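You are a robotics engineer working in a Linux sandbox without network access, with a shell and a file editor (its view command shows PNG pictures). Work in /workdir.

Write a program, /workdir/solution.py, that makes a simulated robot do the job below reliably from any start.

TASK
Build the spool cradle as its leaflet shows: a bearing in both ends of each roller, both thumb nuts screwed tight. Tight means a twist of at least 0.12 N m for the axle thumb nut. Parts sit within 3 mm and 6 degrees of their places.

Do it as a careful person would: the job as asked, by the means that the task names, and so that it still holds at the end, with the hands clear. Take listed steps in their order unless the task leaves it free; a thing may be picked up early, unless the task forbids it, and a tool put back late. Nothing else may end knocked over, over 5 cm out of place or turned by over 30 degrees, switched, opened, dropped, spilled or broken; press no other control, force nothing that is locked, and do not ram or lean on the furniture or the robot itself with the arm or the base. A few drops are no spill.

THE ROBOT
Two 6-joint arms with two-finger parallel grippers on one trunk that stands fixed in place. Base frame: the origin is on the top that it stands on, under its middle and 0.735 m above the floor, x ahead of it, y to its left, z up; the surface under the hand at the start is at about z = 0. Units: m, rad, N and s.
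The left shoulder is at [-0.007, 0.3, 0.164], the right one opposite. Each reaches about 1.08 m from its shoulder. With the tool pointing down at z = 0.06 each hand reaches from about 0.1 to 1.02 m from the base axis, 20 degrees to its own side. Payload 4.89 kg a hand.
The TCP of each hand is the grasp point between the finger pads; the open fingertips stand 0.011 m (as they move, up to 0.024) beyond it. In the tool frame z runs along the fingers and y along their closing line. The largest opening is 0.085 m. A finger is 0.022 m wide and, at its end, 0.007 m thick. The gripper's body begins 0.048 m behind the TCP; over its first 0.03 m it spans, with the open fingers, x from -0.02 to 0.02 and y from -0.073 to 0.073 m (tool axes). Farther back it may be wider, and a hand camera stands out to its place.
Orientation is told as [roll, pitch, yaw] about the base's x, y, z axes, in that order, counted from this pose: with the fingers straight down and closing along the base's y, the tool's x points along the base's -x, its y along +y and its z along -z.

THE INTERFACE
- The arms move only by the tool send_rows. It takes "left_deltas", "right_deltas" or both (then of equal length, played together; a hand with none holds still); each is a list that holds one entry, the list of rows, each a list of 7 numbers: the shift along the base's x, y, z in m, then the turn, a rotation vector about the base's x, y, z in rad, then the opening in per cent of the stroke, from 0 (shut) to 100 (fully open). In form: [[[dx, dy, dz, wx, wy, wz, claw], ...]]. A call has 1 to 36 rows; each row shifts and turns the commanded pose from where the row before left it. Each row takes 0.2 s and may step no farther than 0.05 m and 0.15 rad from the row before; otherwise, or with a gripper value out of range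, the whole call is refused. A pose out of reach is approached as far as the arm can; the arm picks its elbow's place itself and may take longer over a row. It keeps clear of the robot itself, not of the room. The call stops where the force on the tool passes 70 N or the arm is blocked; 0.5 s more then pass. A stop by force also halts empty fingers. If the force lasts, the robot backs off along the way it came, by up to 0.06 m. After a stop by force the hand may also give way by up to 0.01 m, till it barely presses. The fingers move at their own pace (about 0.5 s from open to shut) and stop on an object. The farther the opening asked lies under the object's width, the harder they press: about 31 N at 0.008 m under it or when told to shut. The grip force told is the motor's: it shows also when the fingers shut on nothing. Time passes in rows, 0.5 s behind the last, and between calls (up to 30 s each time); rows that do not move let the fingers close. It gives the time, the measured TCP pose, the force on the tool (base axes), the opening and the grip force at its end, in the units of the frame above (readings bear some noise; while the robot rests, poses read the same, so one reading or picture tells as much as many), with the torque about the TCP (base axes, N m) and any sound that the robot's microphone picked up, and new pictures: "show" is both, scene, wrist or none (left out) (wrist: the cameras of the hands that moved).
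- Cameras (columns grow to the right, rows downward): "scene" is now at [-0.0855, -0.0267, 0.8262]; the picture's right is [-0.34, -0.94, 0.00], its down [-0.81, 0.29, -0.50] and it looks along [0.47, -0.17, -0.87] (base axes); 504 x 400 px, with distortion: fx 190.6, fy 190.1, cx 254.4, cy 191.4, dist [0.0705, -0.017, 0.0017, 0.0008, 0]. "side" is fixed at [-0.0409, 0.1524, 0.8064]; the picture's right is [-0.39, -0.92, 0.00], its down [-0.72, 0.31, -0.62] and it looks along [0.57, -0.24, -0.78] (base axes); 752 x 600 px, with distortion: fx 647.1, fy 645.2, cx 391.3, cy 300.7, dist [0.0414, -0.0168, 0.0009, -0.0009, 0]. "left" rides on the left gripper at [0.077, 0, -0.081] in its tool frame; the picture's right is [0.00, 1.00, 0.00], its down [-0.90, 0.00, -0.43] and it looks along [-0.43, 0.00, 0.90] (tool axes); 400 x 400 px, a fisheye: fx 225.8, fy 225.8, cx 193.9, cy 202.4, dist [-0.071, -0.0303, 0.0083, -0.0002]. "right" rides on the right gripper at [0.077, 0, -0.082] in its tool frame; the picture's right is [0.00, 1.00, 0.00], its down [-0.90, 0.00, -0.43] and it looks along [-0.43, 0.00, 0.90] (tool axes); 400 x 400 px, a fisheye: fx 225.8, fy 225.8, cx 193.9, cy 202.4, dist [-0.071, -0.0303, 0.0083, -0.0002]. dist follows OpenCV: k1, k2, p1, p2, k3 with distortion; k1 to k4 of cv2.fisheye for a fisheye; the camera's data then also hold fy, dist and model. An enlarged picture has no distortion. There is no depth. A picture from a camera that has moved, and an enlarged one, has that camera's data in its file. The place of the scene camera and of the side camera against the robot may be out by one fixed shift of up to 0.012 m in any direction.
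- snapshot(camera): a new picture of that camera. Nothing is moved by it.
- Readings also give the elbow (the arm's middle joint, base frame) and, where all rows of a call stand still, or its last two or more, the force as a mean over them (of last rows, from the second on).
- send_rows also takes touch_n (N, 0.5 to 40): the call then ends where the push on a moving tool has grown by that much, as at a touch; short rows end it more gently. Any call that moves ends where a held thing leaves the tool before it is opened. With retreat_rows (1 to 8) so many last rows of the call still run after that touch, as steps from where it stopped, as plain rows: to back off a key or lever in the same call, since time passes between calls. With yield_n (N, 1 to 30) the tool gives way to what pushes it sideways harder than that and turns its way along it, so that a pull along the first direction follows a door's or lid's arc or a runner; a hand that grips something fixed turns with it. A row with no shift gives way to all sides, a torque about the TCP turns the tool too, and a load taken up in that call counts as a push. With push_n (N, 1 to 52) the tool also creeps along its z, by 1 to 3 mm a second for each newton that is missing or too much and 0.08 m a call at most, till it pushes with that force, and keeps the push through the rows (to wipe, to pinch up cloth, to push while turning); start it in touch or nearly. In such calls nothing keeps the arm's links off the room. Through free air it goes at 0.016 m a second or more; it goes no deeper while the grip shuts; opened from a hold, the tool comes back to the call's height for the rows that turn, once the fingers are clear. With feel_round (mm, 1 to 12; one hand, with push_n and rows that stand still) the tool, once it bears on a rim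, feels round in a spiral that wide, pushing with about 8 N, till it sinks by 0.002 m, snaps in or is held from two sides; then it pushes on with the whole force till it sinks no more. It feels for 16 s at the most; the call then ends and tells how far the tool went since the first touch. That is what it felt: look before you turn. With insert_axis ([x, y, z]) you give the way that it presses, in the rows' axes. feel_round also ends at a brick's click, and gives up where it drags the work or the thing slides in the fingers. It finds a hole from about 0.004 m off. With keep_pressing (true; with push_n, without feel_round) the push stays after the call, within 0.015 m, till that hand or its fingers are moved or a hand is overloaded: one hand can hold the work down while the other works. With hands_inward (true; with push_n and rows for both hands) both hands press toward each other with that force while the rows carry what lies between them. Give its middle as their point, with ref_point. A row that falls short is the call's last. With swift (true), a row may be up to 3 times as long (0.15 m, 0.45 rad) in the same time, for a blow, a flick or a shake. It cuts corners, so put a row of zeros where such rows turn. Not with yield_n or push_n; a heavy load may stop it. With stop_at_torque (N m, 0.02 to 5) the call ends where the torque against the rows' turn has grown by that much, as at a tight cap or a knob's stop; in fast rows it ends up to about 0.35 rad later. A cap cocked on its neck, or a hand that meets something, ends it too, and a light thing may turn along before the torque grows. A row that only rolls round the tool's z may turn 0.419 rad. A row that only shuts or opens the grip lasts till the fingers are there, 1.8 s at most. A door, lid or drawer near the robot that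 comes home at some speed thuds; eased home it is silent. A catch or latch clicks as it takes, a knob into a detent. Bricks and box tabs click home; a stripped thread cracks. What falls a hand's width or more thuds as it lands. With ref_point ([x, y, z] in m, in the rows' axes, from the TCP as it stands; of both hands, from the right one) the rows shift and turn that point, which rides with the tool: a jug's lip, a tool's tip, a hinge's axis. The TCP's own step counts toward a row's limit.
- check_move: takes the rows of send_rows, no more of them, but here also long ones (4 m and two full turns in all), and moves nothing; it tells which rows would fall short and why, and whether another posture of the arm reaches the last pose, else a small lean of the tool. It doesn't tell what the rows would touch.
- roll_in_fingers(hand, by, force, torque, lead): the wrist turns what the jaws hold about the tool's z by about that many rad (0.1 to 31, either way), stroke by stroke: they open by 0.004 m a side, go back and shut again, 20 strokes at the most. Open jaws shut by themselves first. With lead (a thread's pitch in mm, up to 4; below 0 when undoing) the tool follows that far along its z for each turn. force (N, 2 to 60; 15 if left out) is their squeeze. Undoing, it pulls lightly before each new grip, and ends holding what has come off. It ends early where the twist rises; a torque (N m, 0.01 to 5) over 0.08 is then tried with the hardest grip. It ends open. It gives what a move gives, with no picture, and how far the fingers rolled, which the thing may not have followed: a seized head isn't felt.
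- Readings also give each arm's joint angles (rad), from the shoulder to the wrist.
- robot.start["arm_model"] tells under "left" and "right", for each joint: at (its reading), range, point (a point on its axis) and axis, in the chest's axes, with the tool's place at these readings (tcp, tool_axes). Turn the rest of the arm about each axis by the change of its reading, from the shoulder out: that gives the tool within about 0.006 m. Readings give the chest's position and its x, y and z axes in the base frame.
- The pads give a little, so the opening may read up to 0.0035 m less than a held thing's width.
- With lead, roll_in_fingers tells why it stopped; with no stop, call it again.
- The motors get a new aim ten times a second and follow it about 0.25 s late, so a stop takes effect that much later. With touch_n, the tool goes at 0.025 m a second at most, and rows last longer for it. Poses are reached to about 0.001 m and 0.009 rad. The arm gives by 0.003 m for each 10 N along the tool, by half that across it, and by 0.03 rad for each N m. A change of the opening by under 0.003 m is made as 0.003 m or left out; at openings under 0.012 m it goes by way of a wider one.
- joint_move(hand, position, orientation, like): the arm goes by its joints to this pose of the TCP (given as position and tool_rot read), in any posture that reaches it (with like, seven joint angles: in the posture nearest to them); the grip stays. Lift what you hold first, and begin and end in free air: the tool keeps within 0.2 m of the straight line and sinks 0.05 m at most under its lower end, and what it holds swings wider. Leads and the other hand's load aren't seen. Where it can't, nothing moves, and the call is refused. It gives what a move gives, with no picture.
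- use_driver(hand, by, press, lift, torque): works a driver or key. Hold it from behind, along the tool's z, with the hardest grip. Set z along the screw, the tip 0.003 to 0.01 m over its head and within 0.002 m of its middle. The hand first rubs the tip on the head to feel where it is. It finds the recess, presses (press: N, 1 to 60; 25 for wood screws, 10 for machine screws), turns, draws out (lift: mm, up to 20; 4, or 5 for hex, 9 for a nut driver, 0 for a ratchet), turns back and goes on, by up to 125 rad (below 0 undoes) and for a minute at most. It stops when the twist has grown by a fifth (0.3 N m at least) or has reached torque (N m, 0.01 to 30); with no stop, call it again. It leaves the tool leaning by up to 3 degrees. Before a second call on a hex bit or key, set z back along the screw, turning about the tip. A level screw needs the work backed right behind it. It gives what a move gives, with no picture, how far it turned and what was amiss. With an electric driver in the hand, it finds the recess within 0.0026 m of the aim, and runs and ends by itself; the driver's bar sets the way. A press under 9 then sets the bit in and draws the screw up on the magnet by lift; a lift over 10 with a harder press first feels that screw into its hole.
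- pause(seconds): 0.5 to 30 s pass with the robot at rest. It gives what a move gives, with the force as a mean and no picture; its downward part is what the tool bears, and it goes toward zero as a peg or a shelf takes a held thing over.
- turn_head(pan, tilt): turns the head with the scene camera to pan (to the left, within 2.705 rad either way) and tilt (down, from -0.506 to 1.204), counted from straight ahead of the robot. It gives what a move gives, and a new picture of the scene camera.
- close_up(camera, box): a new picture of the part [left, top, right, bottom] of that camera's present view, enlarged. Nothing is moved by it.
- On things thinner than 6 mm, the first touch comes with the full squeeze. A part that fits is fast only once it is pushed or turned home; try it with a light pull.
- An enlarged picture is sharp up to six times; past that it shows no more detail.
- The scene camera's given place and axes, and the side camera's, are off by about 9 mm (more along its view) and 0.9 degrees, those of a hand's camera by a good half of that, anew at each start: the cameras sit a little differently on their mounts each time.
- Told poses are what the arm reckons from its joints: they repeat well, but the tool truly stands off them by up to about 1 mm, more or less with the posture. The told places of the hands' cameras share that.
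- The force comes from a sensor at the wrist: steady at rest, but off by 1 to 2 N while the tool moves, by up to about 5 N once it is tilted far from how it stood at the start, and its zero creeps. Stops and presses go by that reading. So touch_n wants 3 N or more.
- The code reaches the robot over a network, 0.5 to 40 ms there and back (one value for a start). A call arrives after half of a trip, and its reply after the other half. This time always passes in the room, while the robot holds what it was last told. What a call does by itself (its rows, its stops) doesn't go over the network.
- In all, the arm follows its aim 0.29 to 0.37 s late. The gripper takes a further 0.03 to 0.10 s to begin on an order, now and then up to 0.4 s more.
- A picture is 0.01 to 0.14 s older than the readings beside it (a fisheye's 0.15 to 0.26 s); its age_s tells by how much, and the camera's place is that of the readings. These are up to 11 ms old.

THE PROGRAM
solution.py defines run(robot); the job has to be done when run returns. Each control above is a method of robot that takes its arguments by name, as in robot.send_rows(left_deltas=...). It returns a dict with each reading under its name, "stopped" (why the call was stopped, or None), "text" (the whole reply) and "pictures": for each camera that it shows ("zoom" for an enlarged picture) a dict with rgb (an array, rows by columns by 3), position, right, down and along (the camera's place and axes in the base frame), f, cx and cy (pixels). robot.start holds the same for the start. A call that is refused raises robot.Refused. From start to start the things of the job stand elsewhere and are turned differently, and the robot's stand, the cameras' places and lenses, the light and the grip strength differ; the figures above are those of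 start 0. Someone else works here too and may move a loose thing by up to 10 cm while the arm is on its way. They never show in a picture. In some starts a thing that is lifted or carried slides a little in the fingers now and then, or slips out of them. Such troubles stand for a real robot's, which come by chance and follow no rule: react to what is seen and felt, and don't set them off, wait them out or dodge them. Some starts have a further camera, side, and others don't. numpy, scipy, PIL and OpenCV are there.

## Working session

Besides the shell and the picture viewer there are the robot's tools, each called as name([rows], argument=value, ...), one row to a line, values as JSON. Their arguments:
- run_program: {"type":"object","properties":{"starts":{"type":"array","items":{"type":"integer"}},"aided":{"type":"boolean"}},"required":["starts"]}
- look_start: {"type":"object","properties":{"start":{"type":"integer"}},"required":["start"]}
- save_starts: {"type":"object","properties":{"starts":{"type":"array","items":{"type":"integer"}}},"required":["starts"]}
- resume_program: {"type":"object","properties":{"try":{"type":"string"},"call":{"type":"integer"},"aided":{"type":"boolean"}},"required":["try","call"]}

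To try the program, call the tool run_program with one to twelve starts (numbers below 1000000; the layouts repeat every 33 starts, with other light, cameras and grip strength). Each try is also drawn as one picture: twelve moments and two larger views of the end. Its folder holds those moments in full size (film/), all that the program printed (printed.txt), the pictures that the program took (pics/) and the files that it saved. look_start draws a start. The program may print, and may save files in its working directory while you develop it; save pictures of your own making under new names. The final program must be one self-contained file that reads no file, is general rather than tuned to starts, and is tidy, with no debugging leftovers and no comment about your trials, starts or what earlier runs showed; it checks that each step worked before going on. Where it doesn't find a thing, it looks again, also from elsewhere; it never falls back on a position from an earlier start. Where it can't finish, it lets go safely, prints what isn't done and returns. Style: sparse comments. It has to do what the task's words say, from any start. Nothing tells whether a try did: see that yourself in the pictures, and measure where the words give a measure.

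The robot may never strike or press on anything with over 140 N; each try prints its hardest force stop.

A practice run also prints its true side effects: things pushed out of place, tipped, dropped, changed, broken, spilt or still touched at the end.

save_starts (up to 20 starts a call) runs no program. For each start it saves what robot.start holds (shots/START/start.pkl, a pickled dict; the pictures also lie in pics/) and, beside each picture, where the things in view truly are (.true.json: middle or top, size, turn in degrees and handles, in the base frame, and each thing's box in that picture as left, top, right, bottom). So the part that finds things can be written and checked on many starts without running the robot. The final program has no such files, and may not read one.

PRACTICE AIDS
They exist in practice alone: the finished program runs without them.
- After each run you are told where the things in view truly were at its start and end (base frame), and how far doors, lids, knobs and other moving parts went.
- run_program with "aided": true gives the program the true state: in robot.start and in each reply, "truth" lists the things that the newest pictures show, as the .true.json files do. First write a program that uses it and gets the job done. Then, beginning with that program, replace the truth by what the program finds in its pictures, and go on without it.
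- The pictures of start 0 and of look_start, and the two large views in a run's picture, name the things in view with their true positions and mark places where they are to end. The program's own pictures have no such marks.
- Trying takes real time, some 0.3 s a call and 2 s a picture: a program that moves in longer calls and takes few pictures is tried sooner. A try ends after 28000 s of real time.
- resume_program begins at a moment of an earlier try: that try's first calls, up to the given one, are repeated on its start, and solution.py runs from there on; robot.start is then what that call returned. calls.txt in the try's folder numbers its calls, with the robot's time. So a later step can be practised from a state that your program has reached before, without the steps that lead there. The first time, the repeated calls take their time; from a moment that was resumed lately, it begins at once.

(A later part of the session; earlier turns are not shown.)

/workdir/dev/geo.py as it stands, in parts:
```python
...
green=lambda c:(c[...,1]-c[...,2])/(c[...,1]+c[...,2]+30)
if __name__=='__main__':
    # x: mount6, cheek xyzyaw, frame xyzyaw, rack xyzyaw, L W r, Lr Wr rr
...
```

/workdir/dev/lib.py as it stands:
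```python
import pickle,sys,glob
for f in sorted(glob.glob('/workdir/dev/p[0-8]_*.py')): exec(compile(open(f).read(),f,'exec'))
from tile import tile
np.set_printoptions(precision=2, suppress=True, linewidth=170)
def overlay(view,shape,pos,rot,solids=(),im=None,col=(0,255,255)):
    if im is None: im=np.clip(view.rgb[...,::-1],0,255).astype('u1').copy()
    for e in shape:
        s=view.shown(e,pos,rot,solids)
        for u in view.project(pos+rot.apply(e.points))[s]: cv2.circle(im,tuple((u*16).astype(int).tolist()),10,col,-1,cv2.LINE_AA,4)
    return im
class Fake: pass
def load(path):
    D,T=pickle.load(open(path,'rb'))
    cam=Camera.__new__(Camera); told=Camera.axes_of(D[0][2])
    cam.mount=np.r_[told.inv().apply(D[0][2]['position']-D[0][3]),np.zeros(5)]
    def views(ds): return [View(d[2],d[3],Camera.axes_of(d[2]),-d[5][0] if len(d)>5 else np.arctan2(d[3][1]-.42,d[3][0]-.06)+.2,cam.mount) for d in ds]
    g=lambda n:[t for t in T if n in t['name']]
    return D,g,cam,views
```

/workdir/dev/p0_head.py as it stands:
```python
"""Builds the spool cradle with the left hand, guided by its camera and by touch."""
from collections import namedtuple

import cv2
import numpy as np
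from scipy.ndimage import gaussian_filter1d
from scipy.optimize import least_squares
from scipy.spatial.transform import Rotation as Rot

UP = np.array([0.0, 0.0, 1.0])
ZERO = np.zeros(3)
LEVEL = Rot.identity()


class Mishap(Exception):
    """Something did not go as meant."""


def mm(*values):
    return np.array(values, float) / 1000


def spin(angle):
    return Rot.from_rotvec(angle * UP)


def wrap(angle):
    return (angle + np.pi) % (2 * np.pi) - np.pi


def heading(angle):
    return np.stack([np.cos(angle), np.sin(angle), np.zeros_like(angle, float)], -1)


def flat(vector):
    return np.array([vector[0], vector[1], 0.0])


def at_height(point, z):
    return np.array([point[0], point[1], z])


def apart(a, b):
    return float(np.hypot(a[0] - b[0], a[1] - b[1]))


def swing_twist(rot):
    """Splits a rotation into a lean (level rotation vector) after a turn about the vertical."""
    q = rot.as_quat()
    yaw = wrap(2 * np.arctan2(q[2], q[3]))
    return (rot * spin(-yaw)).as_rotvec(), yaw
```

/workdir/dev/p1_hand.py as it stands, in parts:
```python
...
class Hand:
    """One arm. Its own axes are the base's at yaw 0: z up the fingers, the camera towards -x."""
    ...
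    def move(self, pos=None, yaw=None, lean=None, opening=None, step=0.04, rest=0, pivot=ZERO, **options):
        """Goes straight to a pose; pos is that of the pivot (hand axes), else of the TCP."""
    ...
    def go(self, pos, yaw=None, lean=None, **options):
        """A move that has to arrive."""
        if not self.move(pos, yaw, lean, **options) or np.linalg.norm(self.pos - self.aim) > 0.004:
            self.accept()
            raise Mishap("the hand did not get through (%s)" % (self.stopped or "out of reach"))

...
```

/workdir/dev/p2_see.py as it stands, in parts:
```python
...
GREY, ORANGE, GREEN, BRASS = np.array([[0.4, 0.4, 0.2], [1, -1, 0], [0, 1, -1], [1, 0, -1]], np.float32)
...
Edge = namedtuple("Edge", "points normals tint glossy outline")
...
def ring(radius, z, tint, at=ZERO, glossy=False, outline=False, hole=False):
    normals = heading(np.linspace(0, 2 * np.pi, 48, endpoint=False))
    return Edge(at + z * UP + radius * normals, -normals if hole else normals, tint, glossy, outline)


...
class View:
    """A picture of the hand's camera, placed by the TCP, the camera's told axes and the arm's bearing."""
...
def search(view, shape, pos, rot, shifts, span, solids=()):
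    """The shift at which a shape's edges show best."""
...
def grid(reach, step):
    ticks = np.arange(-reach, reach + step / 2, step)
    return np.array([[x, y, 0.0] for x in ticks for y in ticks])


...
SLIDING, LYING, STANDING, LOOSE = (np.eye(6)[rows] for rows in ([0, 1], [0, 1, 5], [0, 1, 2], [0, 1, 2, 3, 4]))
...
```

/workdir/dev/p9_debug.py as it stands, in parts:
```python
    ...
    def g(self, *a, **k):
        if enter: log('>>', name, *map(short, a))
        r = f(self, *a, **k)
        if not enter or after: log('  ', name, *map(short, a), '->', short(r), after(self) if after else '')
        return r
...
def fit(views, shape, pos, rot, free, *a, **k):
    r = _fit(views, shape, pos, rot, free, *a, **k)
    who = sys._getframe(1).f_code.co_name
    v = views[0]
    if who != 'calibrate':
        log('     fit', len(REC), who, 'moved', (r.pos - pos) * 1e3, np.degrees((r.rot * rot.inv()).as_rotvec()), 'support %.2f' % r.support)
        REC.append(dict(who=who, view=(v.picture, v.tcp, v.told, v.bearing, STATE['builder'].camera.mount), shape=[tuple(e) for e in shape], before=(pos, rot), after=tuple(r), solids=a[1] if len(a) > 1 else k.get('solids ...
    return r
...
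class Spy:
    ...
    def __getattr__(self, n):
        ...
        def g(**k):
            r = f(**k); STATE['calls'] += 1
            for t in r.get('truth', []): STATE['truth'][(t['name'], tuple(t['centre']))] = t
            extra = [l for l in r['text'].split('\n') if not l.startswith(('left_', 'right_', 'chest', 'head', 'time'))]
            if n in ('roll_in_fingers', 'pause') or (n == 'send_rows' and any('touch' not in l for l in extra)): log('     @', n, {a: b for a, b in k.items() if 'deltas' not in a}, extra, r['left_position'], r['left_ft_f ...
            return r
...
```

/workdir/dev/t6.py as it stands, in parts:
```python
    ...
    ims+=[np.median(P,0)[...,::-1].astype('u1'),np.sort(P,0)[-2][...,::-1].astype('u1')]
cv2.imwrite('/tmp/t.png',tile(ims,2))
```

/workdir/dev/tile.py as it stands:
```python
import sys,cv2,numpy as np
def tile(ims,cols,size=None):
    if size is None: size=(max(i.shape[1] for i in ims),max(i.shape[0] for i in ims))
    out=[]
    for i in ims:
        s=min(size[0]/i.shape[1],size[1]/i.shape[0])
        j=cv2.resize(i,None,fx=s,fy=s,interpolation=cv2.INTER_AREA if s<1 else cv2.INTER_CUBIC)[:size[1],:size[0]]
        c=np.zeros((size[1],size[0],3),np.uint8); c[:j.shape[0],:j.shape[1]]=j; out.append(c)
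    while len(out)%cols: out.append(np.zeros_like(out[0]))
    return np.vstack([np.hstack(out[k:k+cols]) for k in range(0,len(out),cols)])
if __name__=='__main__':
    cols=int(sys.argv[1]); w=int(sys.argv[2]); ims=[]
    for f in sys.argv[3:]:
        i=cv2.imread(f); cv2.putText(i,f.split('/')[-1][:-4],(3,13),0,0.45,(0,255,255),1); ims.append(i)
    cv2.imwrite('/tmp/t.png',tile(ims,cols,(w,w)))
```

```bash
cd /workdir; cut -c1-260 runs/012_start1/log.txt; cat > dev/ov.py <<'E'
# python3 dev/ov.py RUN idx... : overlays of recorded fits
import os; sys_=__import__('sys'); sys_.path.insert(0,'/workdir/dev')
from lib import *
def rec(run): return pickle.load(open(f'/workdir/runs/{run}/rec.pkl','rb'))
def draw(r):
    v=View(*r['view']); im=overlay(v,[Edge(*e) for e in r['shape']],r['after'][0],r['after'][1],r['solids'])
    return im
if __name__=='__main__':
    R=rec(sys.argv[1]); size=int(sys.argv[2]); ims=[]
    for i in sys.argv[3:]:
        raw=i.endswith('r'); r=R[int(i.rstrip('r'))]
        im=r['view'][0]['rgb'][...,::-1].copy() if raw else draw(r)
        cv2.putText(im,i+' '+r['who'],(3,18),0,.7,(0,255,255),2); ims.append(im)
    cv2.imwrite('/tmp/t.png',tile(ims,min(len(ims),1600//size),(size,size)))
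E
python3 dev/ov.py 012_start1 320 2 3 4 5 6 7 8 9 10 11
```

```text
[1]      @ send_rows {} ["right joints allow a turn about the tool's z of: [3.316, -2.618]"] [0.4673, 0.0801, 0.3427] [-0.1, 0.2, -0.2] [-0.03, -0.01, 0.0] 0.0852
[2]      @ send_rows {} ["right joints allow a turn about the tool's z of: [2.793, -3.142]"] [0.4673, 0.0802, 0.3427] [-0.1, 0.1, 0.1] [-0.01, -0.01, 0.01] 0.0852
[3]      @ send_rows {} ["left joints allow a turn about the tool's z of: [1.92, -4.014]"] [0.5795, -0.0503, 0.2501] [-0.6, 0.8, -0.5] [-0.13, -0.07, 0.0] 0.0852
[5]      @ send_rows {} ["left joints allow a turn about the tool's z of: [2.094, -3.84]"] [0.3998, -0.05, 0.2499] [0.5, 0.4, 0.1] [-0.06, 0.07, 0.0] 0.0852
[7]      @ send_rows {} ["left joints allow a turn about the tool's z of: [2.443, -3.665]"] [0.22, -0.0502, 0.2495] [-0.1, 0.5, 0.4] [-0.06, -0.01, -0.01] 0.0852
[9]      @ send_rows {} ["left joints allow a turn about the tool's z of: [2.618, -3.491]"] [0.2196, -0.2098, 0.25] [-0.7, 0.9, -0.3] [-0.13, -0.09, -0.01] 0.0852
[11]      @ send_rows {} ["left joints allow a turn about the tool's z of: [2.269, -3.665]"] [0.4, -0.2102, 0.2503] [-0.5, 0.2, -0.3] [-0.05, -0.06, 0.0] 0.0852
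[13]      @ send_rows {} ["left joints allow a turn about the tool's z of: [2.094, -3.84]"] [0.5796, -0.2096, 0.25] [-1.2, -0.4, 0.0] [0.06, -0.18, -0.01] 0.0852
[14]    survey None -> [6] (cheek [442. -24.   0.] lean[-0. -0.] yaw-171.0) (frame [ 462. -158.    0.] lean[-0. -0.] yaw-132.0) (rack [632. -28.   0.] lean[0. 0.] yaw168.0)thumb nut[183. -55.] thumb nut[ 260. -205.] roller[ 340. -104.] roller[319. -25.] spacer
[15]      @ send_rows {} ["left joints allow a turn about the tool's z of: [0.873, -5.236]"] [0.4319, -0.1622, 0.1596] [-0.6, 0.0, 0.1] [0.0, -0.1, 0.0] 0.0852
[17]      @ send_rows {} ["left joints allow a turn about the tool's z of: [2.793, -3.142]"] [0.4781, -0.1829, 0.1599] [-0.8, 0.6, -0.5] [-0.09, -0.12, 0.0] 0.0852
[19]      @ send_rows {} ["left joints allow a turn about the tool's z of: [4.712, -1.222]"] [0.4781, -0.1329, 0.16] [-0.2, -0.4, -0.2] [0.06, -0.03, -0.01] 0.0852
[21]      @ send_rows {} ["left joints allow a turn about the tool's z of: [4.712, -1.222]"] [0.478, -0.1331, 0.2696] [-0.3, -0.6, -0.4] [0.08, -0.05, -0.02] 0.0852
[23]      @ send_rows {} ["left joints allow a turn about the tool's z of: [2.793, -3.142]"] [0.4786, -0.1833, 0.2703] [-0.5, 0.1, -0.5] [-0.02, -0.07, 0.0] 0.0852
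[25]      @ send_rows {} ["left joints allow a turn about the tool's z of: [0.873, -5.236]"] [0.4323, -0.1619, 0.2704] [0.8, 0.4, -0.2] [-0.04, 0.1, -0.01] 0.0852
[27]      @ send_rows {} ["left joints allow a turn about the tool's z of: [0.873, -5.061]"] [0.3725, -0.1708, 0.2002] [0.4, -0.1, 0.3] [0.01, 0.05, 0.0] 0.0852
[29]      @ send_rows {} ["left joints allow a turn about the tool's z of: [0.698, -5.236]"] [0.4818, -0.1547, 0.1996] [-1.2, -0.1, 0.2] [0.02, -0.19, -0.01] 0.0852
[30]    calibrate [8] [5] [ 462. -158.    0.] lean[-0. -0.] yaw-132.0 -> ([ 455.2 -160.1    0. ] lean[-0. -0.] yaw-135.4 0.8730) [  -3.5  -35.4 -101.7   -1.8  -10.1   -5.1   -0.9   -0.1]
[30]    survey [6] -> [6] (cheek [434. -28.   0.] lean[-0. -0.] yaw-174.0) (frame [ 454. -160.    0.] lean[-0. -0.] yaw-138.0) (rack [622. -32.   0.] lean[0. 0.] yaw168.0)thumb nut[176. -58.] thumb nut[ 252. -207.] roller[ 331. -107.] roller[310. -28.] spacer[
[30] >> set_in brace bar [ 15. -15.   8.] 0.0260
[30]    roomiest [591.1 -76.5  85.7] .. 0.0240 [57] -> [-0.2761, 0.0178] 
[31]      @ send_rows {} ["left joints allow a turn about the tool's z of: [3.316, -2.618]"] [0.5909, -0.0766, 0.1515] [-1.1, -0.3, -0.2] [0.03, -0.17, -0.01] 0.0852
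[32]      fit 2 see moved [ 0. -0.  0.] [0. 0. 0.] support 0.46
[32]    see (brace bar [591.1 -76.5   5. ] lean[0. 0.] yaw0.0) 0.0060 -> (brace bar [594.1 -75.4   5. ] lean[0. 0.] yaw0.0) 
[33]      @ send_rows {} ["left joints allow a turn about the tool's z of: [3.316, -2.618]"] [0.5943, -0.0759, 0.1517] [-0.6, -0.2, 0.0] [0.03, -0.1, -0.01] 0.0241
[34]      @ send_rows {} ["left joints allow a turn about the tool's z of: [3.316, -2.618]"] [0.594, -0.0758, 0.1437] [-0.2, 0.0, 0.6] [0.0, -0.04, -0.01] 0.0241
[35]      @ send_rows {'touch_n': 5} ["left joints allow a turn about the tool's z of: [3.316, -2.618]"] [0.5939, -0.0758, 0.0854] [-0.8, 0.8, 0.2] [-0.11, -0.13, 0.0] 0.0241
[35]    lower 0.0857 5 -> 0.0854 pos [593.9 -75.8  85.4] aim [594.1 -75.4  85.6] F [-0.8  0.8  0.2] T [-110. -130.    0.] open 24.1 
[36]      fit 3 see moved [0.3 0.1 0. ] [0. 0. 0.] support 0.50
[36]    see (brace bar [594.1 -75.4   5. ] lean[0. 0.] yaw0.0) 0.0040 -> (brace bar [594.  -75.7   5. ] lean[0. 0.] yaw0.0) 
[37]      @ send_rows {} ["left joints allow a turn about the tool's z of: [3.316, -2.618]"] [0.5939, -0.0758, 0.0854] [-0.6, 0.7, 0.2] [-0.11, -0.1, 0.0] 0.0241
[37]    settle [594.  -75.7  85.7] -> None pos [593.9 -75.8  85.4] aim [594.  -75.7  85.7] F [-0.6  0.7  0.2] T [-110. -100.    0.] open 24.1 
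[38]      @ send_rows {} ["left joints allow a turn about the tool's z of: [3.316, -2.618]"] [0.5939, -0.0758, 0.0854] [-0.3, 0.6, 0.3] [-0.07, -0.06, 0.0] 0.012
[39]      fit 4 see_held moved [ 0.8 -0.8 -1. ] [0. 0. 0.] support 0.88
[39]    see_held -> None (brace bar [  1.1  -0.6 -81.4] lean[-0.  0.] yaw15.8) open 12.0
[39]    roomiest [ 432.8 -158.9   89.4] .. 0.0200 [55] -> [-1.8215, 0.0113] 
[40]      @ send_rows {} ["left joints allow a turn about the tool's z of: [3.316, -2.618]"] [0.5938, -0.0755, 0.2092] [-0.1, -0.3, -1.4] [0.03, -0.01, -0.02] 0.012
[41]      @ send_rows {} ["left joints allow a turn about the tool's z of: [2.094, -4.014]"] [0.4407, -0.2132, 0.2091] [-0.1, 0.3, -0.9] [-0.03, -0.02, -0.01] 0.012
[42]      fit 5 see_frame moved [ 0.2 -1.2  0. ] [0.  0.  2.8] support 0.91
[42]    see_frame -1.8215 0.2094 -> None (frame [ 455.2 -160.2    0. ] lean[-0. -0.] yaw-135.2)
[43]      @ send_rows {} ["left joints allow a turn about the tool's z of: [1.92, -4.014]"] [0.434, -0.1602, 0.2092] [-0.2, -0.8, 0.2] [0.11, -0.04, -0.01] 0.012
[44]      @ send_rows {} ["left joints allow a turn about the tool's z of: [1.92, -4.014]"] [0.4339, -0.1602, 0.111] [-0.6, -0.4, 0.5] [0.06, -0.09, 0.0] 0.012
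[45]      fit 6 see_held moved [0.2 0.5 0.3] [0. 0. 0.] support 1.00
[45]    see_held -> None (brace bar [  0.7  -0.5 -81.1] lean[-0. -0.] yaw15.8) open 12.0
[46]      @ send_rows {} ["left joints allow a turn about the tool's z of: [1.92, -4.014]"] [0.435, -0.1592, 0.11] [-0.4, -1.0, 0.6] [0.14, -0.05, 0.0] 0.012
[47]      @ send_rows {} ["left joints allow a turn about the tool's z of: [1.92, -4.014]"] [0.4339, -0.1601, 0.1098] [-0.5, -0.2, 0.6] [0.03, -0.07, 0.0] 0.012
[48]      @ send_rows {} ["left joints allow a turn about the tool's z of: [1.92, -4.014]"] [0.4339, -0.1601, 0.1099] [-0.4, 0.2, 0.5] [-0.03, -0.06, -0.01] 0.012
[49]      @ send_rows {} ["left joints allow a turn about the tool's z of: [1.92, -4.014]"] [0.435, -0.1595, 0.1108] [-1.0, -0.7, -0.3] [0.1, -0.15, -0.02] 0.012
[50]      @ send_rows {} ["left joints allow a turn about the tool's z of: [1.92, -4.014]"] [0.4349, -0.1592, 0.1097] [-0.7, -0.4, -0.1] [0.06, -0.1, 0.0] 0.012
[51]      @ send_rows {} ["left joints allow a turn about the tool's z of: [1.92, -4.014]"] [0.4349, -0.1593, 0.1106] [-0.4, -0.7, -0.1] [0.1, -0.06, -0.01] 0.012
[51]    settle [ 434.  -160.1   29. ] -1.8215 -> None pos [ 434.9 -159.3  110.6] aim [ 434.1 -160.   110. ] F [-0.4 -0.7 -0.1] T [100. -60. -10.] open 12.0 
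[52]      @ send_rows {'touch_n': 8} ["left joints allow a turn about the tool's z of: [1.92, -4.014]"] [0.4352, -0.1596, 0.0883] [-1.1, 0.5, 6.3] [0.14, 0.04, -0.01] 0.012
[52]    lower 0.0050 8 [  0.7  -0.5 -81.1] -> 0.0072 pos [ 435.2 -159.6   88.3] aim [ 434.1 -160.    85.5] F [-1.1  0.5  6.3] T [140.  40. -10.] open 12.0 
[53]      @ send_rows {} ["left joints allow a turn about the tool's z of: [1.92, -4.014]"] [0.4348, -0.1595, 0.0892] [-0.1, 0.2, 0.1] [-0.02, -0.01, -0.01] 0.012
[54]      @ send_rows {} ["left joints allow a turn about the tool's z of: [1.92, -4.014]"] [0.4348, -0.1595, 0.0892] [-0.2, -0.2, 0.5] [0.04, -0.03, -0.01] 0.0204
[55]      @ send_rows {} ["left joints allow a turn about the tool's z of: [1.92, -4.014]"] [0.435, -0.1593, 0.153] [-0.6, -0.5, 0.1] [0.06, -0.08, -0.02] 0.0204
[55] >> set_in brace bar [-15. -15.   8.] 0.0260
[55]    roomiest [632.1 -85.3  85.7] .. 0.0240 [57] -> [-1.5655, 0.0421] 
[56]      @ send_rows {} ["left joints allow a turn about the tool's z of: [1.92, -4.014]"] [0.6329, -0.0846, 0.152] [-0.6, -0.9, -0.2] [0.14, -0.1, -0.01] 0.0204
[57]      fit 7 see moved [0.1 0.1 0. ] [0. 0. 0.] support 0.65
[57]    see (brace bar [632.1 -85.3   5. ] lean[0. 0.] yaw0.0) 0.0060 -> (brace bar [634.6 -84.5   5. ] lean[0. 0.] yaw0.0) 
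[58]      @ send_rows {} ["left joints allow a turn about the tool's z of: [1.92, -4.014]"] [0.6348, -0.0837, 0.1523] [-0.8, -0.2, 0.1] [0.03, -0.13, 0.0] 0.0237
[59]      @ send_rows {} ["left joints allow a turn about the tool's z of: [1.92, -4.014]"] [0.6349, -0.0839, 0.144] [-0.4, 0.0, 0.9] [-0.01, -0.07, 0.0] 0.0237
[60]      @ send_rows {'touch_n': 5} ["left joints allow a turn about the tool's z of: [1.92, -4.014]"] [0.6351, -0.0843, 0.0854] [-0.7, -0.5, 0.2] [0.07, -0.1, 0.01] 0.0237
[60]    lower 0.0857 5 -> 0.0854 pos [635.1 -84.3  85.4] aim [634.6 -84.5  85.3] F [-0.7 -0.5  0.2] T [  70. -100.   10.] open 23.7 
[61]      fit 8 see moved [-0.1  0.2  0. ] [0. 0. 0.] support 0.65
[61]    see (brace bar [634.6 -84.5   5. ] lean[0. 0.] yaw0.0) 0.0040 -> (brace bar [634.1 -84.7   5. ] lean[0. 0.] yaw0.0) 
[62]      @ send_rows {} ["left joints allow a turn about the tool's z of: [1.92, -4.014]"] [0.6351, -0.0843, 0.0856] [-0.2, -0.4, 0.5] [0.05, -0.04, 0.0] 0.0237
[63]      @ send_rows {} ["left joints allow a turn about the tool's z of: [1.92, -4.014]"] [0.6338, -0.0851, 0.0865] [-0.3, -0.3, 0.0] [0.06, -0.06, 0.0] 0.0237
[64]      @ send_rows {} ["left joints allow a turn about the tool's z of: [1.92, -4.014]"] [0.6339, -0.084, 0.0858] [0.0, -0.1, 0.4] [0.01, 0.0, -0.01] 0.0237
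[65]      @ send_rows {} ["left joints allow a turn about the tool's z of: [1.92, -4.014]"] [0.6339, -0.0852, 0.0856] [0.3, -0.8, -0.3] [0.12, 0.02, -0.01] 0.0237
[66]      @ send_rows {} ["left joints allow a turn about the tool's z of: [1.92, -4.014]"] [0.6339, -0.0852, 0.0856] [0.3, -0.7, -0.5] [0.1, 0.03, -0.01] 0.0237
[67]      @ send_rows {} ["left joints allow a turn about the tool's z of: [1.92, -4.014]"] [0.6339, -0.0843, 0.0854] [-0.1, -1.1, -0.3] [0.16, -0.02, 0.0] 0.0237
[67]    settle [634.1 -84.7  85.7] -> None pos [633.9 -84.3  85.4] aim [634.6 -84.3  85.3] F [-0.1 -1.1 -0.3] T [160. -20.   0.] open 23.7 
[68]      @ send_rows {} ["left joints allow a turn about the tool's z of: [1.92, -4.014]"] [0.6339, -0.0843, 0.0855] [-0.4, -1.0, -0.1] [0.16, -0.06, -0.01] 0.0116
[69]      fit 9 see_held moved [-0.5 -1.4 -1. ] [0. 0. 0.] support 1.00
[69]    see_held -> None (brace bar [  1.7  -0.5 -81.5] lean[ 0. -0.] yaw89.7) open 11.6
[69]    roomiest [ 455.3 -139.    89.5] .. 0.0200 [55] -> [-2.5623, 0.0042] 
[70]      @ send_rows {} ["left joints allow a turn about the tool's z of: [1.92, -4.014]"] [0.6341, -0.0842, 0.2105] [-0.7, -0.1, -0.8] [0.02, -0.11, -0.02] 0.0116
[71]      @ send_rows {} ["left joints allow a turn about the tool's z of: [1.222, -4.712]"] [0.4087, -0.1903, 0.2101] [0.4, 0.3, -0.5] [-0.03, 0.06, -0.01] 0.0116
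[72]      fit 10 see_frame moved [-0.   0.1  0. ] [ 0.   0.  -0.1] support 0.88
[72]    see_frame -2.5623 0.2095 -> None (frame [ 456.2 -159.1    0. ] lean[-0. -0.] yaw-135.3)
[73]      @ send_rows {} ["left joints allow a turn about the tool's z of: [1.222, -4.712]"] [0.4559, -0.1383, 0.2105] [0.0, -0.3, -0.3] [0.04, 0.0, -0.01] 0.0116
[74]      @ send_rows {} ["left joints allow a turn about the tool's z of: [1.222, -4.712]"] [0.4562, -0.1383, 0.1125] [0.0, 0.1, 0.5] [-0.03, 0.01, 0.0] 0.0116
[75]      fit 11 see_held moved [-1.8 -1.6 -2. ] [0. 0. 0.] support 0.15
[75]    see_held -> None (brace bar [  4.1  -0.2 -83.6] lean[-0.  0.] yaw89.7) open 11.6
[76]      @ send_rows {} ["left joints allow a turn about the tool's z of: [1.222, -4.712]"] [0.4595, -0.1363, 0.1131] [-0.7, -0.1, -0.7] [0.02, -0.11, 0.0] 0.0116
[77]      @ send_rows {} ["left joints allow a turn about the tool's z of: [1.222, -4.887]"] [0.4595, -0.1364, 0.1132] [-0.3, -0.2, -0.7] [0.02, -0.05, 0.0] 0.0116
[78]      @ send_rows {} ["left joints allow a turn about the tool's z of: [1.222, -4.712]"] [0.4607, -0.1352, 0.1121] [-0.3, -0.2, -0.1] [0.02, -0.05, -0.01] 0.0116
[79]      @ send_rows {} ["left joints allow a turn about the tool's z of: [1.222, -4.712]"] [0.4594, -0.1358, 0.1129] [0.1, -0.2, -0.4] [0.02, 0.0, -0.02] 0.0116
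[80]      @ send_rows {} ["left joints allow a turn about the tool's z of: [1.222, -4.712]"] [0.4595, -0.1359, 0.1129] [-0.4, 0.3, 0.5] [-0.04, -0.05, -0.02] 0.0116
[81]      @ send_rows {} ["left joints allow a turn about the tool's z of: [1.222, -4.712]"] [0.4595, -0.1359, 0.1129] [-0.3, 0.3, -0.2] [-0.04, -0.05, 0.0] 0.0116
[81]    settle [ 456.3 -137.9   29. ] -2.5623 -> None pos [ 459.5 -135.9  112.9] aim [ 460.1 -135.8  112.4] F [-0.3  0.3 -0.2] T [-40. -50.   0.] open 11.6 
[82]      @ send_rows {'touch_n': 8} ["left joints allow a turn about the tool's z of: [1.222, -4.712]", "stopped in row 4 (left hand): the force on the tool changed by as much as was asked; the commanded pose now lies on the row's line, as far along as the to
[82]    lower 0.0050 8 [  4.1  -0.2 -83.6] -> 0.0244 pos [ 459.8 -136.4  108. ] aim [ 460.1 -135.8  108. ] F [-0.2  0.   0.7] T [ 10. -50. -10.] open 11.6 stopped in row 4 (left hand): the force on the tool changed by as much as was asked; the commanded pose n
[82] !! the brace bar stuck at 24.4
```

View /tmp/t.png

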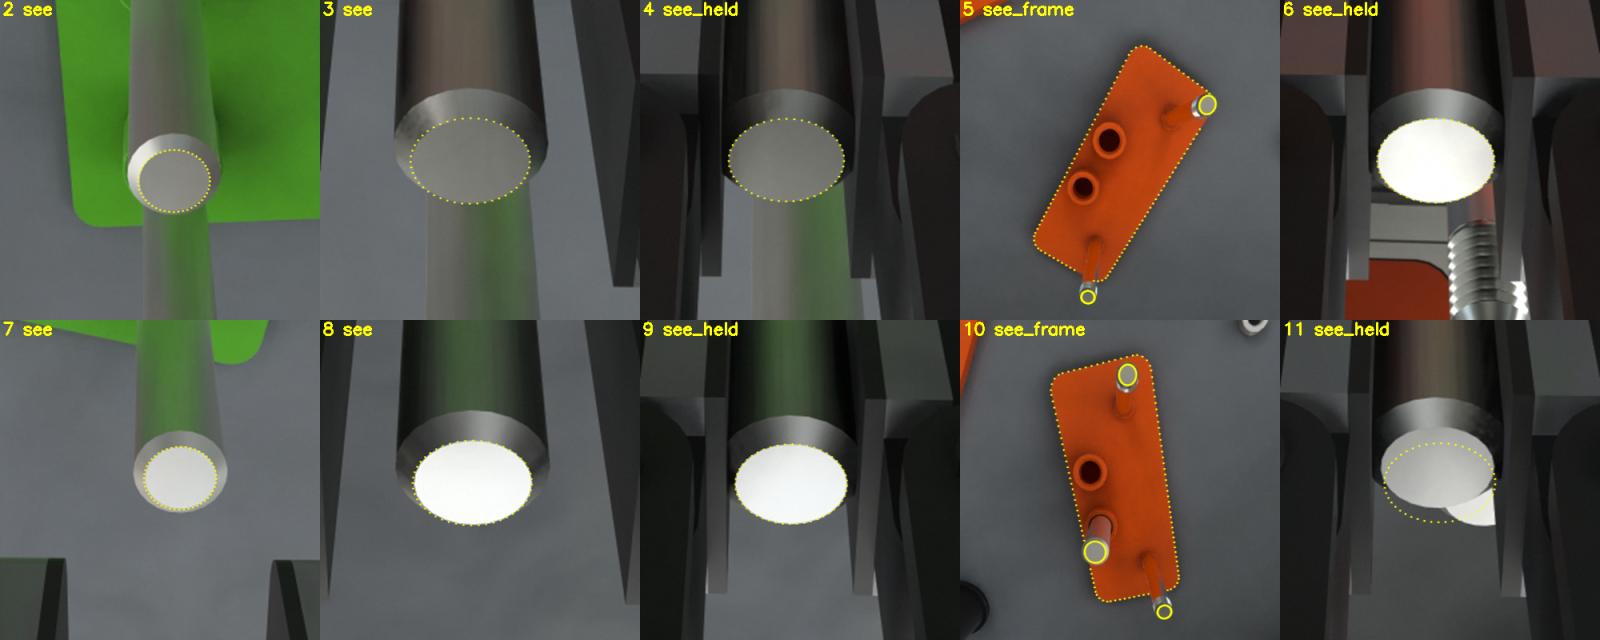

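```bash
cd /workdir; sed -i "s/('left_', 'right_', 'chest', 'head', 'time')/('left', 'right', 'chest', 'head', 'time')/; s/any('touch' not in l for l in extra)/any('as much as was asked' not in l for l in extra)/" dev/p9_debug.py; cat > dev/e9.py <<'E'
import pickle
def run(robot):
    L = Hand(robot, 'left'); D = []
    def mv(tag, d, n=1, rest=2, **k):
        L.move(L.aim + mm(*d), step=max(np.linalg.norm(mm(*d))/n*1.001, 1e-6), rest=rest, **k)
        D.append((tag, L.aim.copy(), L.pos.copy(), (L.rot*L.aim_rot.inv()).as_rotvec(), L.joints, L.reply['time']))
    for P, yaw in (((434, -160, 200), -1.82), ((560, -120, 200), -0.5)):
        L.go(mm(*P), yaw, ZERO, rest=2)
        for i in range(4): mv('zero', (0, 0, 0))
        for ax in range(2):
            for sg in (1, -1):
                for i in range(8): mv('tiny%d%+d' % (ax, sg), np.eye(3)[ax]*0.2*sg)
        rng = np.random.default_rng(0)
        for name, n, rest, k in (('fast', 1, 2, {}), ('slow', 5, 2, {}), ('slow0', 5, 0, {}), ('touch', 5, 0, dict(touch_n=8))):
            for i in range(8):
                j = rng.normal(size=2)
                mv('up', (j[0], j[1], 20))
                mv(name, (0, 0, -20), n, rest, **k)
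    pickle.dump(D, open('d.pkl', 'wb'))
E
cat dev/p0_head.py dev/p1_hand.py dev/e9.py > solution.py
```

```text
(no output)
```

run_program(starts=[1], aided=true)

```text
start 1: the program ran to its end; ended at 271 s after 202 calls; force stops 0; side effects: none; picture: runs/013_start1/film.png
truly, at the start (base frame, m): cradle frame middle [0.456, -0.16, 0.055], turned -135.0 degrees; sealed roller bearing middle [0.656, 0.012, 0.015], turned 168.0 degrees; sealed roller bearing middle [0.615, 0.021, 0.015], turned 168.0 degrees; sealed roller bearing middle [0.647, -0.029, 0.015], turned 168.0 degrees; sealed roller bearing middle [0.606, -0.02, 0.015], turned 168.0 degrees; flanged roller middle [0.333, -0.108, 0.036], turned -117.0 degrees; axle spacer middle [0.567, -0.17, 0.004], turned -30.0 degrees; brace bar middle [0.635, -0.083, 0.051], turned 168.0 degrees; flanged roller middle [0.312, -0.028, 0.036], turned 169.0 degrees; axle spacer middle [0.167, -0.181, 0.004], turned 98.0 degrees; brace bar middle [0.594, -0.075, 0.051], turned 168.0 degrees; cradle cheek middle [0.436, -0.027, 0.004], turned -173.0 degrees; axle thumb nut middle [0.179, -0.058, 0.007], turned 76.0 degrees; axle thumb nut middle [0.253, -0.206, 0.007], turned 168.0 degrees; spool cradle leaflet middle [0.404, -0.403, 0.133], turned 164.0 degrees; bearing rack middle [0.625, -0.031, 0.011], turned 168.0 degrees
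truly, at the end (base frame, m): cradle frame middle [0.456, -0.16, 0.055], turned -135.0 degrees; sealed roller bearing middle [0.656, 0.012, 0.015], turned 168.0 degrees; sealed roller bearing middle [0.615, 0.021, 0.015], turned 168.0 degrees; sealed roller bearing middle [0.647, -0.029, 0.015], turned 168.0 degrees; sealed roller bearing middle [0.606, -0.02, 0.015], turned 168.0 degrees; flanged roller middle [0.333, -0.108, 0.036], turned -117.0 degrees; axle spacer middle [0.567, -0.17, 0.004], turned -30.0 degrees; brace bar middle [0.635, -0.083, 0.051], turned 168.0 degrees; flanged roller middle [0.312, -0.028, 0.036], turned 169.0 degrees; axle spacer middle [0.167, -0.181, 0.004], turned 98.0 degrees; brace bar middle [0.594, -0.075, 0.051], turned 168.0 degrees; cradle cheek middle [0.436, -0.027, 0.004], turned -173.0 degrees; axle thumb nut middle [0.179, -0.058, 0.007], turned 76.0 degrees; axle thumb nut middle [0.253, -0.206, 0.007], turned 168.0 degrees; bearing rack middle [0.625, -0.031, 0.011], turned 168.0 degrees; spool cradle leaflet middle [0.404, -0.403, 0.133], turned 164.0 degrees
```

```bash
cd /workdir; python3 - <<'E'
import pickle,numpy as np,itertools
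np.set_printoptions(precision=1, suppress=True, linewidth=200)
D=pickle.load(open('runs/013_start1/d.pkl','rb'))
for half in (D[:len(D)//2],D[len(D)//2:]):
    for tag in dict.fromkeys(d[0] for d in half):
        E=np.array([(d[2]-d[1])*1e3 for d in half if d[0]==tag])[:8]; A=np.array([d[3]*1e3 for d in half if d[0]==tag])[:8]
        print('%8s'%tag,'x',E[:,0],'y',E[:,1],'z',E[:,2], 'rot',np.abs(A).max(0))
    print()
E
```

```text
    zero x [-0.2 -0.2 -0.2 -0.2] y [-0.3 -0.3 -0.3 -0.3] z [-0.1 -0.1 -0.1 -0.1] rot [2.  0.5 2. ]
 tiny0+1 x [-0.4  0.4  0.1 -0.1 -0.3 -0.5 -0.7 -0.2] y [-0.3 -0.1 -0.1 -0.1 -0.1 -0.1 -0.1 -0.5] z [-0.1 -0.  -0.  -0.  -0.  -0.  -0.  -0.2] rot [2.  0.5 2. ]
 tiny0-1 x [ 0.   0.2 -0.4 -0.2  0.   0.2  0.4 -0.4] y [-0.5 -0.5 -0.5 -0.5 -0.5 -0.5 -0.5 -0.3] z [-0.2 -0.2 -0.1 -0.1 -0.1 -0.1 -0.1 -0.1] rot [2.  0.5 2. ]
 tiny1+1 x [-0.4 -0.3 -0.3 -0.3 -0.3 -0.3 -0.4 -0.5] y [-0.5  0.2  0.  -0.2 -0.4 -0.6  0.4  0.2] z [-0.1 -0.2 -0.2 -0.2 -0.2 -0.2 -0.2 -0.2] rot [2.  0.5 2. ]
 tiny1-1 x [-0.4 -0.4 -0.4 -0.3 -0.3 -0.3 -0.4 -0.5] y [ 0.4  0.6 -0.2 -0.   0.2  0.4  0.6 -0.3] z [-0.2 -0.2 -0.4 -0.4 -0.4 -0.4 -0.4 -0.3] rot [2.  0.5 2. ]
      up x [ 0.3  0.1 -0.4  0.2 -0.4  0.2 -0.3 -0.2] y [-0.1 -0.1  0.4  0.3 -0.2 -0.  -0.1 -0.2] z [-0.3 -0.1  0.1 -0.2 -0.3 -0.  -0.3 -0. ] rot [2.  0.5 2. ]
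    fast x [-0.3  0.  -0.4  0.2 -0.5  0.  -0.2 -0.5] y [ 0.3  0.1  0.4  0.4  0.1  0.1 -0.2 -0.2] z [-0.  -0.1 -0.5  0.4 -0.1 -0.1  0.3  0.1] rot [2.  0.5 2. ]
    slow x [ 0.  -0.1 -0.4 -0.6 -0.1 -0.6 -0.2 -0.4] y [ 0.3  0.3  0.2 -0.  -0.2 -0.2 -0.3  0.2] z [ 0.1 -0.3 -0.   0.3 -0.3  0.   0.2  0.4] rot [2.  0.5 2. ]
   slow0 x [-0.1 -0.4  0.2  0.1  0.4 -0.1  0.2 -0.6] y [ 0.1 -0.3 -0.2 -0.3 -0.4  0.1 -0.1 -0.1] z [ 0.3 -0.1  0.1 -0.1 -0.1 -0.2  0.   0. ] rot [2.  0.5 2. ]
   touch x [-0.2  0.2  0.2 -0.1 -0.2  0.   0.2  0.1] y [-0.3 -0.3 -0.4 -0.5 -0.2  0.1  0.1  0.1] z [ 0.1  0.  -0.5  0.3  0.2 -0.5 -0.4 -0.5] rot [2.  0.5 2. ]

    zero x [-0.1 -0.1 -0.1 -0.1] y [0.2 0.2 0.2 0.2] z [0.1 0.1 0.1 0.1] rot [1.9 3.4 4. ]
 tiny0+1 x [-0.3 -0.5  0.2  0.  -0.2 -0.4  0.5  0.2] y [ 0.2  0.2  0.1  0.1  0.1  0.1 -0.  -0. ] z [0.1 0.1 0.2 0.3 0.2 0.2 0.1 0.1] rot [1.9 3.4 4. ]
 tiny0-1 x [ 0.4  0.6 -0.4 -0.2  0.   0.2  0.4 -0.2] y [-0.  -0.   0.2  0.2  0.2  0.2  0.2  0.3] z [0.1 0.1 0.1 0.  0.  0.  0.  0. ] rot [3.6 3.4 3. ]
 tiny1+1 x [-0.2 -0.2 -0.2 -0.2 -0.3 -0.3 -0.3 -0.3] y [ 0.1 -0.1 -0.3 -0.5  0.2 -0.  -0.2 -0.4] z [ 0.   0.   0.   0.  -0.2 -0.3 -0.2 -0.3] rot [1.9 3.4 3. ]
 tiny1-1 x [-0.3 -0.3 -0.3 -0.3 -0.3 -0.3 -0.3 -0.3] y [-0.2 -0.   0.2  0.4  0.6 -0.3 -0.1  0.1] z [-0.3 -0.2 -0.3 -0.3 -0.3 -0.2 -0.2 -0.2] rot [3.6 3.4 3. ]
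      up x [-0.4 -0.1 -0.4 -0.6  0.2 -0.1 -0.   0.2] y [ 0.1 -0.3  0.6  0.5  0.2  0.2 -0.4  0.4] z [ 0.3  0.   0.1 -0.5 -0.3  0.3 -0.2  0.1] rot [0.1 0.1 6. ]
    fast x [-0.3  0.3 -0.5 -0.5  0.4  0.   0.2  0.1] y [-0.1 -0.3  0.3  0.2  0.5 -0.   0.4  0.3] z [ 0.1 -0.1 -0.3  0.3 -0.5 -0.2 -0.1 -0.2] rot [0.1 0.1 5. ]
    slow x [-0.4 -0.3 -0.3  0.1 -0.2  0.4 -0.4 -0.4] y [-0.2 -0.5  0.1 -0.3  0.2  0.2 -0.   0.3] z [-0.2  0.4  0.2  0.3 -0.2  0.3  0.1 -0.3] rot [0.1 0.1 5. ]
   slow0 x [-0.2 -0.5  0.2 -0.6 -0.  -0.1 -0.4 -0.3] y [-0.2 -0.   0.2 -0.1  0.3  0.1 -0.  -0.5] z [-0.4 -0.3 -0.8  0.   0.2 -0.2  0.  -0.3] rot [0.9 1.7 6. ]
   touch x [-0.2  0.  -0.2  0.  -0.1 -0.6 -0.5 -0.4] y [ 0.2 -0.  -0.  -0.3 -0.  -0.3 -0.1 -0. ] z [ 0.2  0.2 -0.4  0.4 -0.3 -0.4  0.1  0.5] rot [0.1 0.1 5. ]
```

```bash
cd /workdir/dev; cat > t8.py <<'E'
from ov import *
R=rec('012_start1')
for i in (3,4,6,8,9,11):
    r=R[i]; v=View(*r['view']); hp,hr=r['hand']; pos,rot=r['before']
    top=pos+rot.apply(.091*UP); rot=hr
    for rad in (.0046,.00465):
        shape=[ring(rad,0,GREY,glossy=True)]
        p=top+search(v,shape,top,rot,hr.apply(grid(.006,.0004)),.0004)
        f=fit([v],shape,p,rot,LOOSE); g=fit([v],shape,p,rot,STANDING)
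        print(i,rad,hr.inv().apply(f.pos-hp)*1e3,np.degrees((hr.inv()*f.rot).as_rotvec()),round(f.support,2),'|',hr.inv().apply(g.pos-hp)*1e3,round(g.support,2),'z',round(g.pos[2]*1e3,2))
E
python3 t8.py; python3 -c "
import json,glob
f=sorted(glob.glob('/workdir/runs/012_start1/pics/*'))[-4:];print(f)"
```

```text
3 0.0046 [1.31 0.23 9.45] [ 0.3  -0.18 -0.  ] 0.83 | [1.16 0.22 9.59] 0.85 z 94.99
3 0.00465 [2.15 0.27 8.72] [ 0.3  -0.18 -0.  ] 0.83 | [2.   0.26 8.86] 0.85 z 94.26
4 0.0046 [ 1.16 -0.59  9.58] [0.38 0.01 0.  ] 0.85 | [ 1.15 -0.59  9.59] 0.85 z 94.99
4 0.00465 [ 1.99 -0.55  8.85] [0.38 0.01 0.  ] 0.85 | [ 1.97 -0.55  8.87] 0.83 z 94.27
6 0.0046 [ 0.89 -0.5   9.67] [ 0.19 -0.4   0.  ] 1.0 | [ 0.63 -0.51  9.9 ] 1.0 z 120.9
6 0.00465 [ 1.73 -0.47  8.95] [ 0.19 -0.4   0.  ] 1.0 | [ 1.46 -0.48  9.18] 1.0 z 120.18
8 0.0046 [ 1.46 -0.91  9.66] [0.19 0.04 0.  ] 1.0 | [ 1.48 -0.91  9.64] 1.0 z 95.05
8 0.00465 [ 2.3  -0.88  8.93] [0.19 0.04 0.  ] 1.0 | [ 2.32 -0.88  8.92] 1.0 z 94.32
9 0.0046 [ 1.57 -0.55  9.54] [0.28 0.15 0.  ] 1.0 | [ 1.66 -0.55  9.47] 1.0 z 94.97
9 0.00465 [ 2.41 -0.52  8.81] [0.28 0.15 0.  ] 1.0 | [ 2.5  -0.52  8.74] 1.0 z 94.24
11 0.0046 [ 1.51 -0.44  8.13] [0.28 0.04 0.  ] 0.77 | [ 1.55 -0.44  8.09] 0.75 z 120.59
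11 0.00465 [ 2.35 -0.4   7.39] [0.28 0.04 0.  ] 0.77 | [ 2.39 -0.4   7.34] 0.75 z 119.84
['/workdir/runs/012_start1/pics/087_zoom.json', '/workdir/runs/012_start1/pics/087_zoom.png', '/workdir/runs/012_start1/pics/090_zoom.json', '/workdir/runs/012_start1/pics/090_zoom.png']
```

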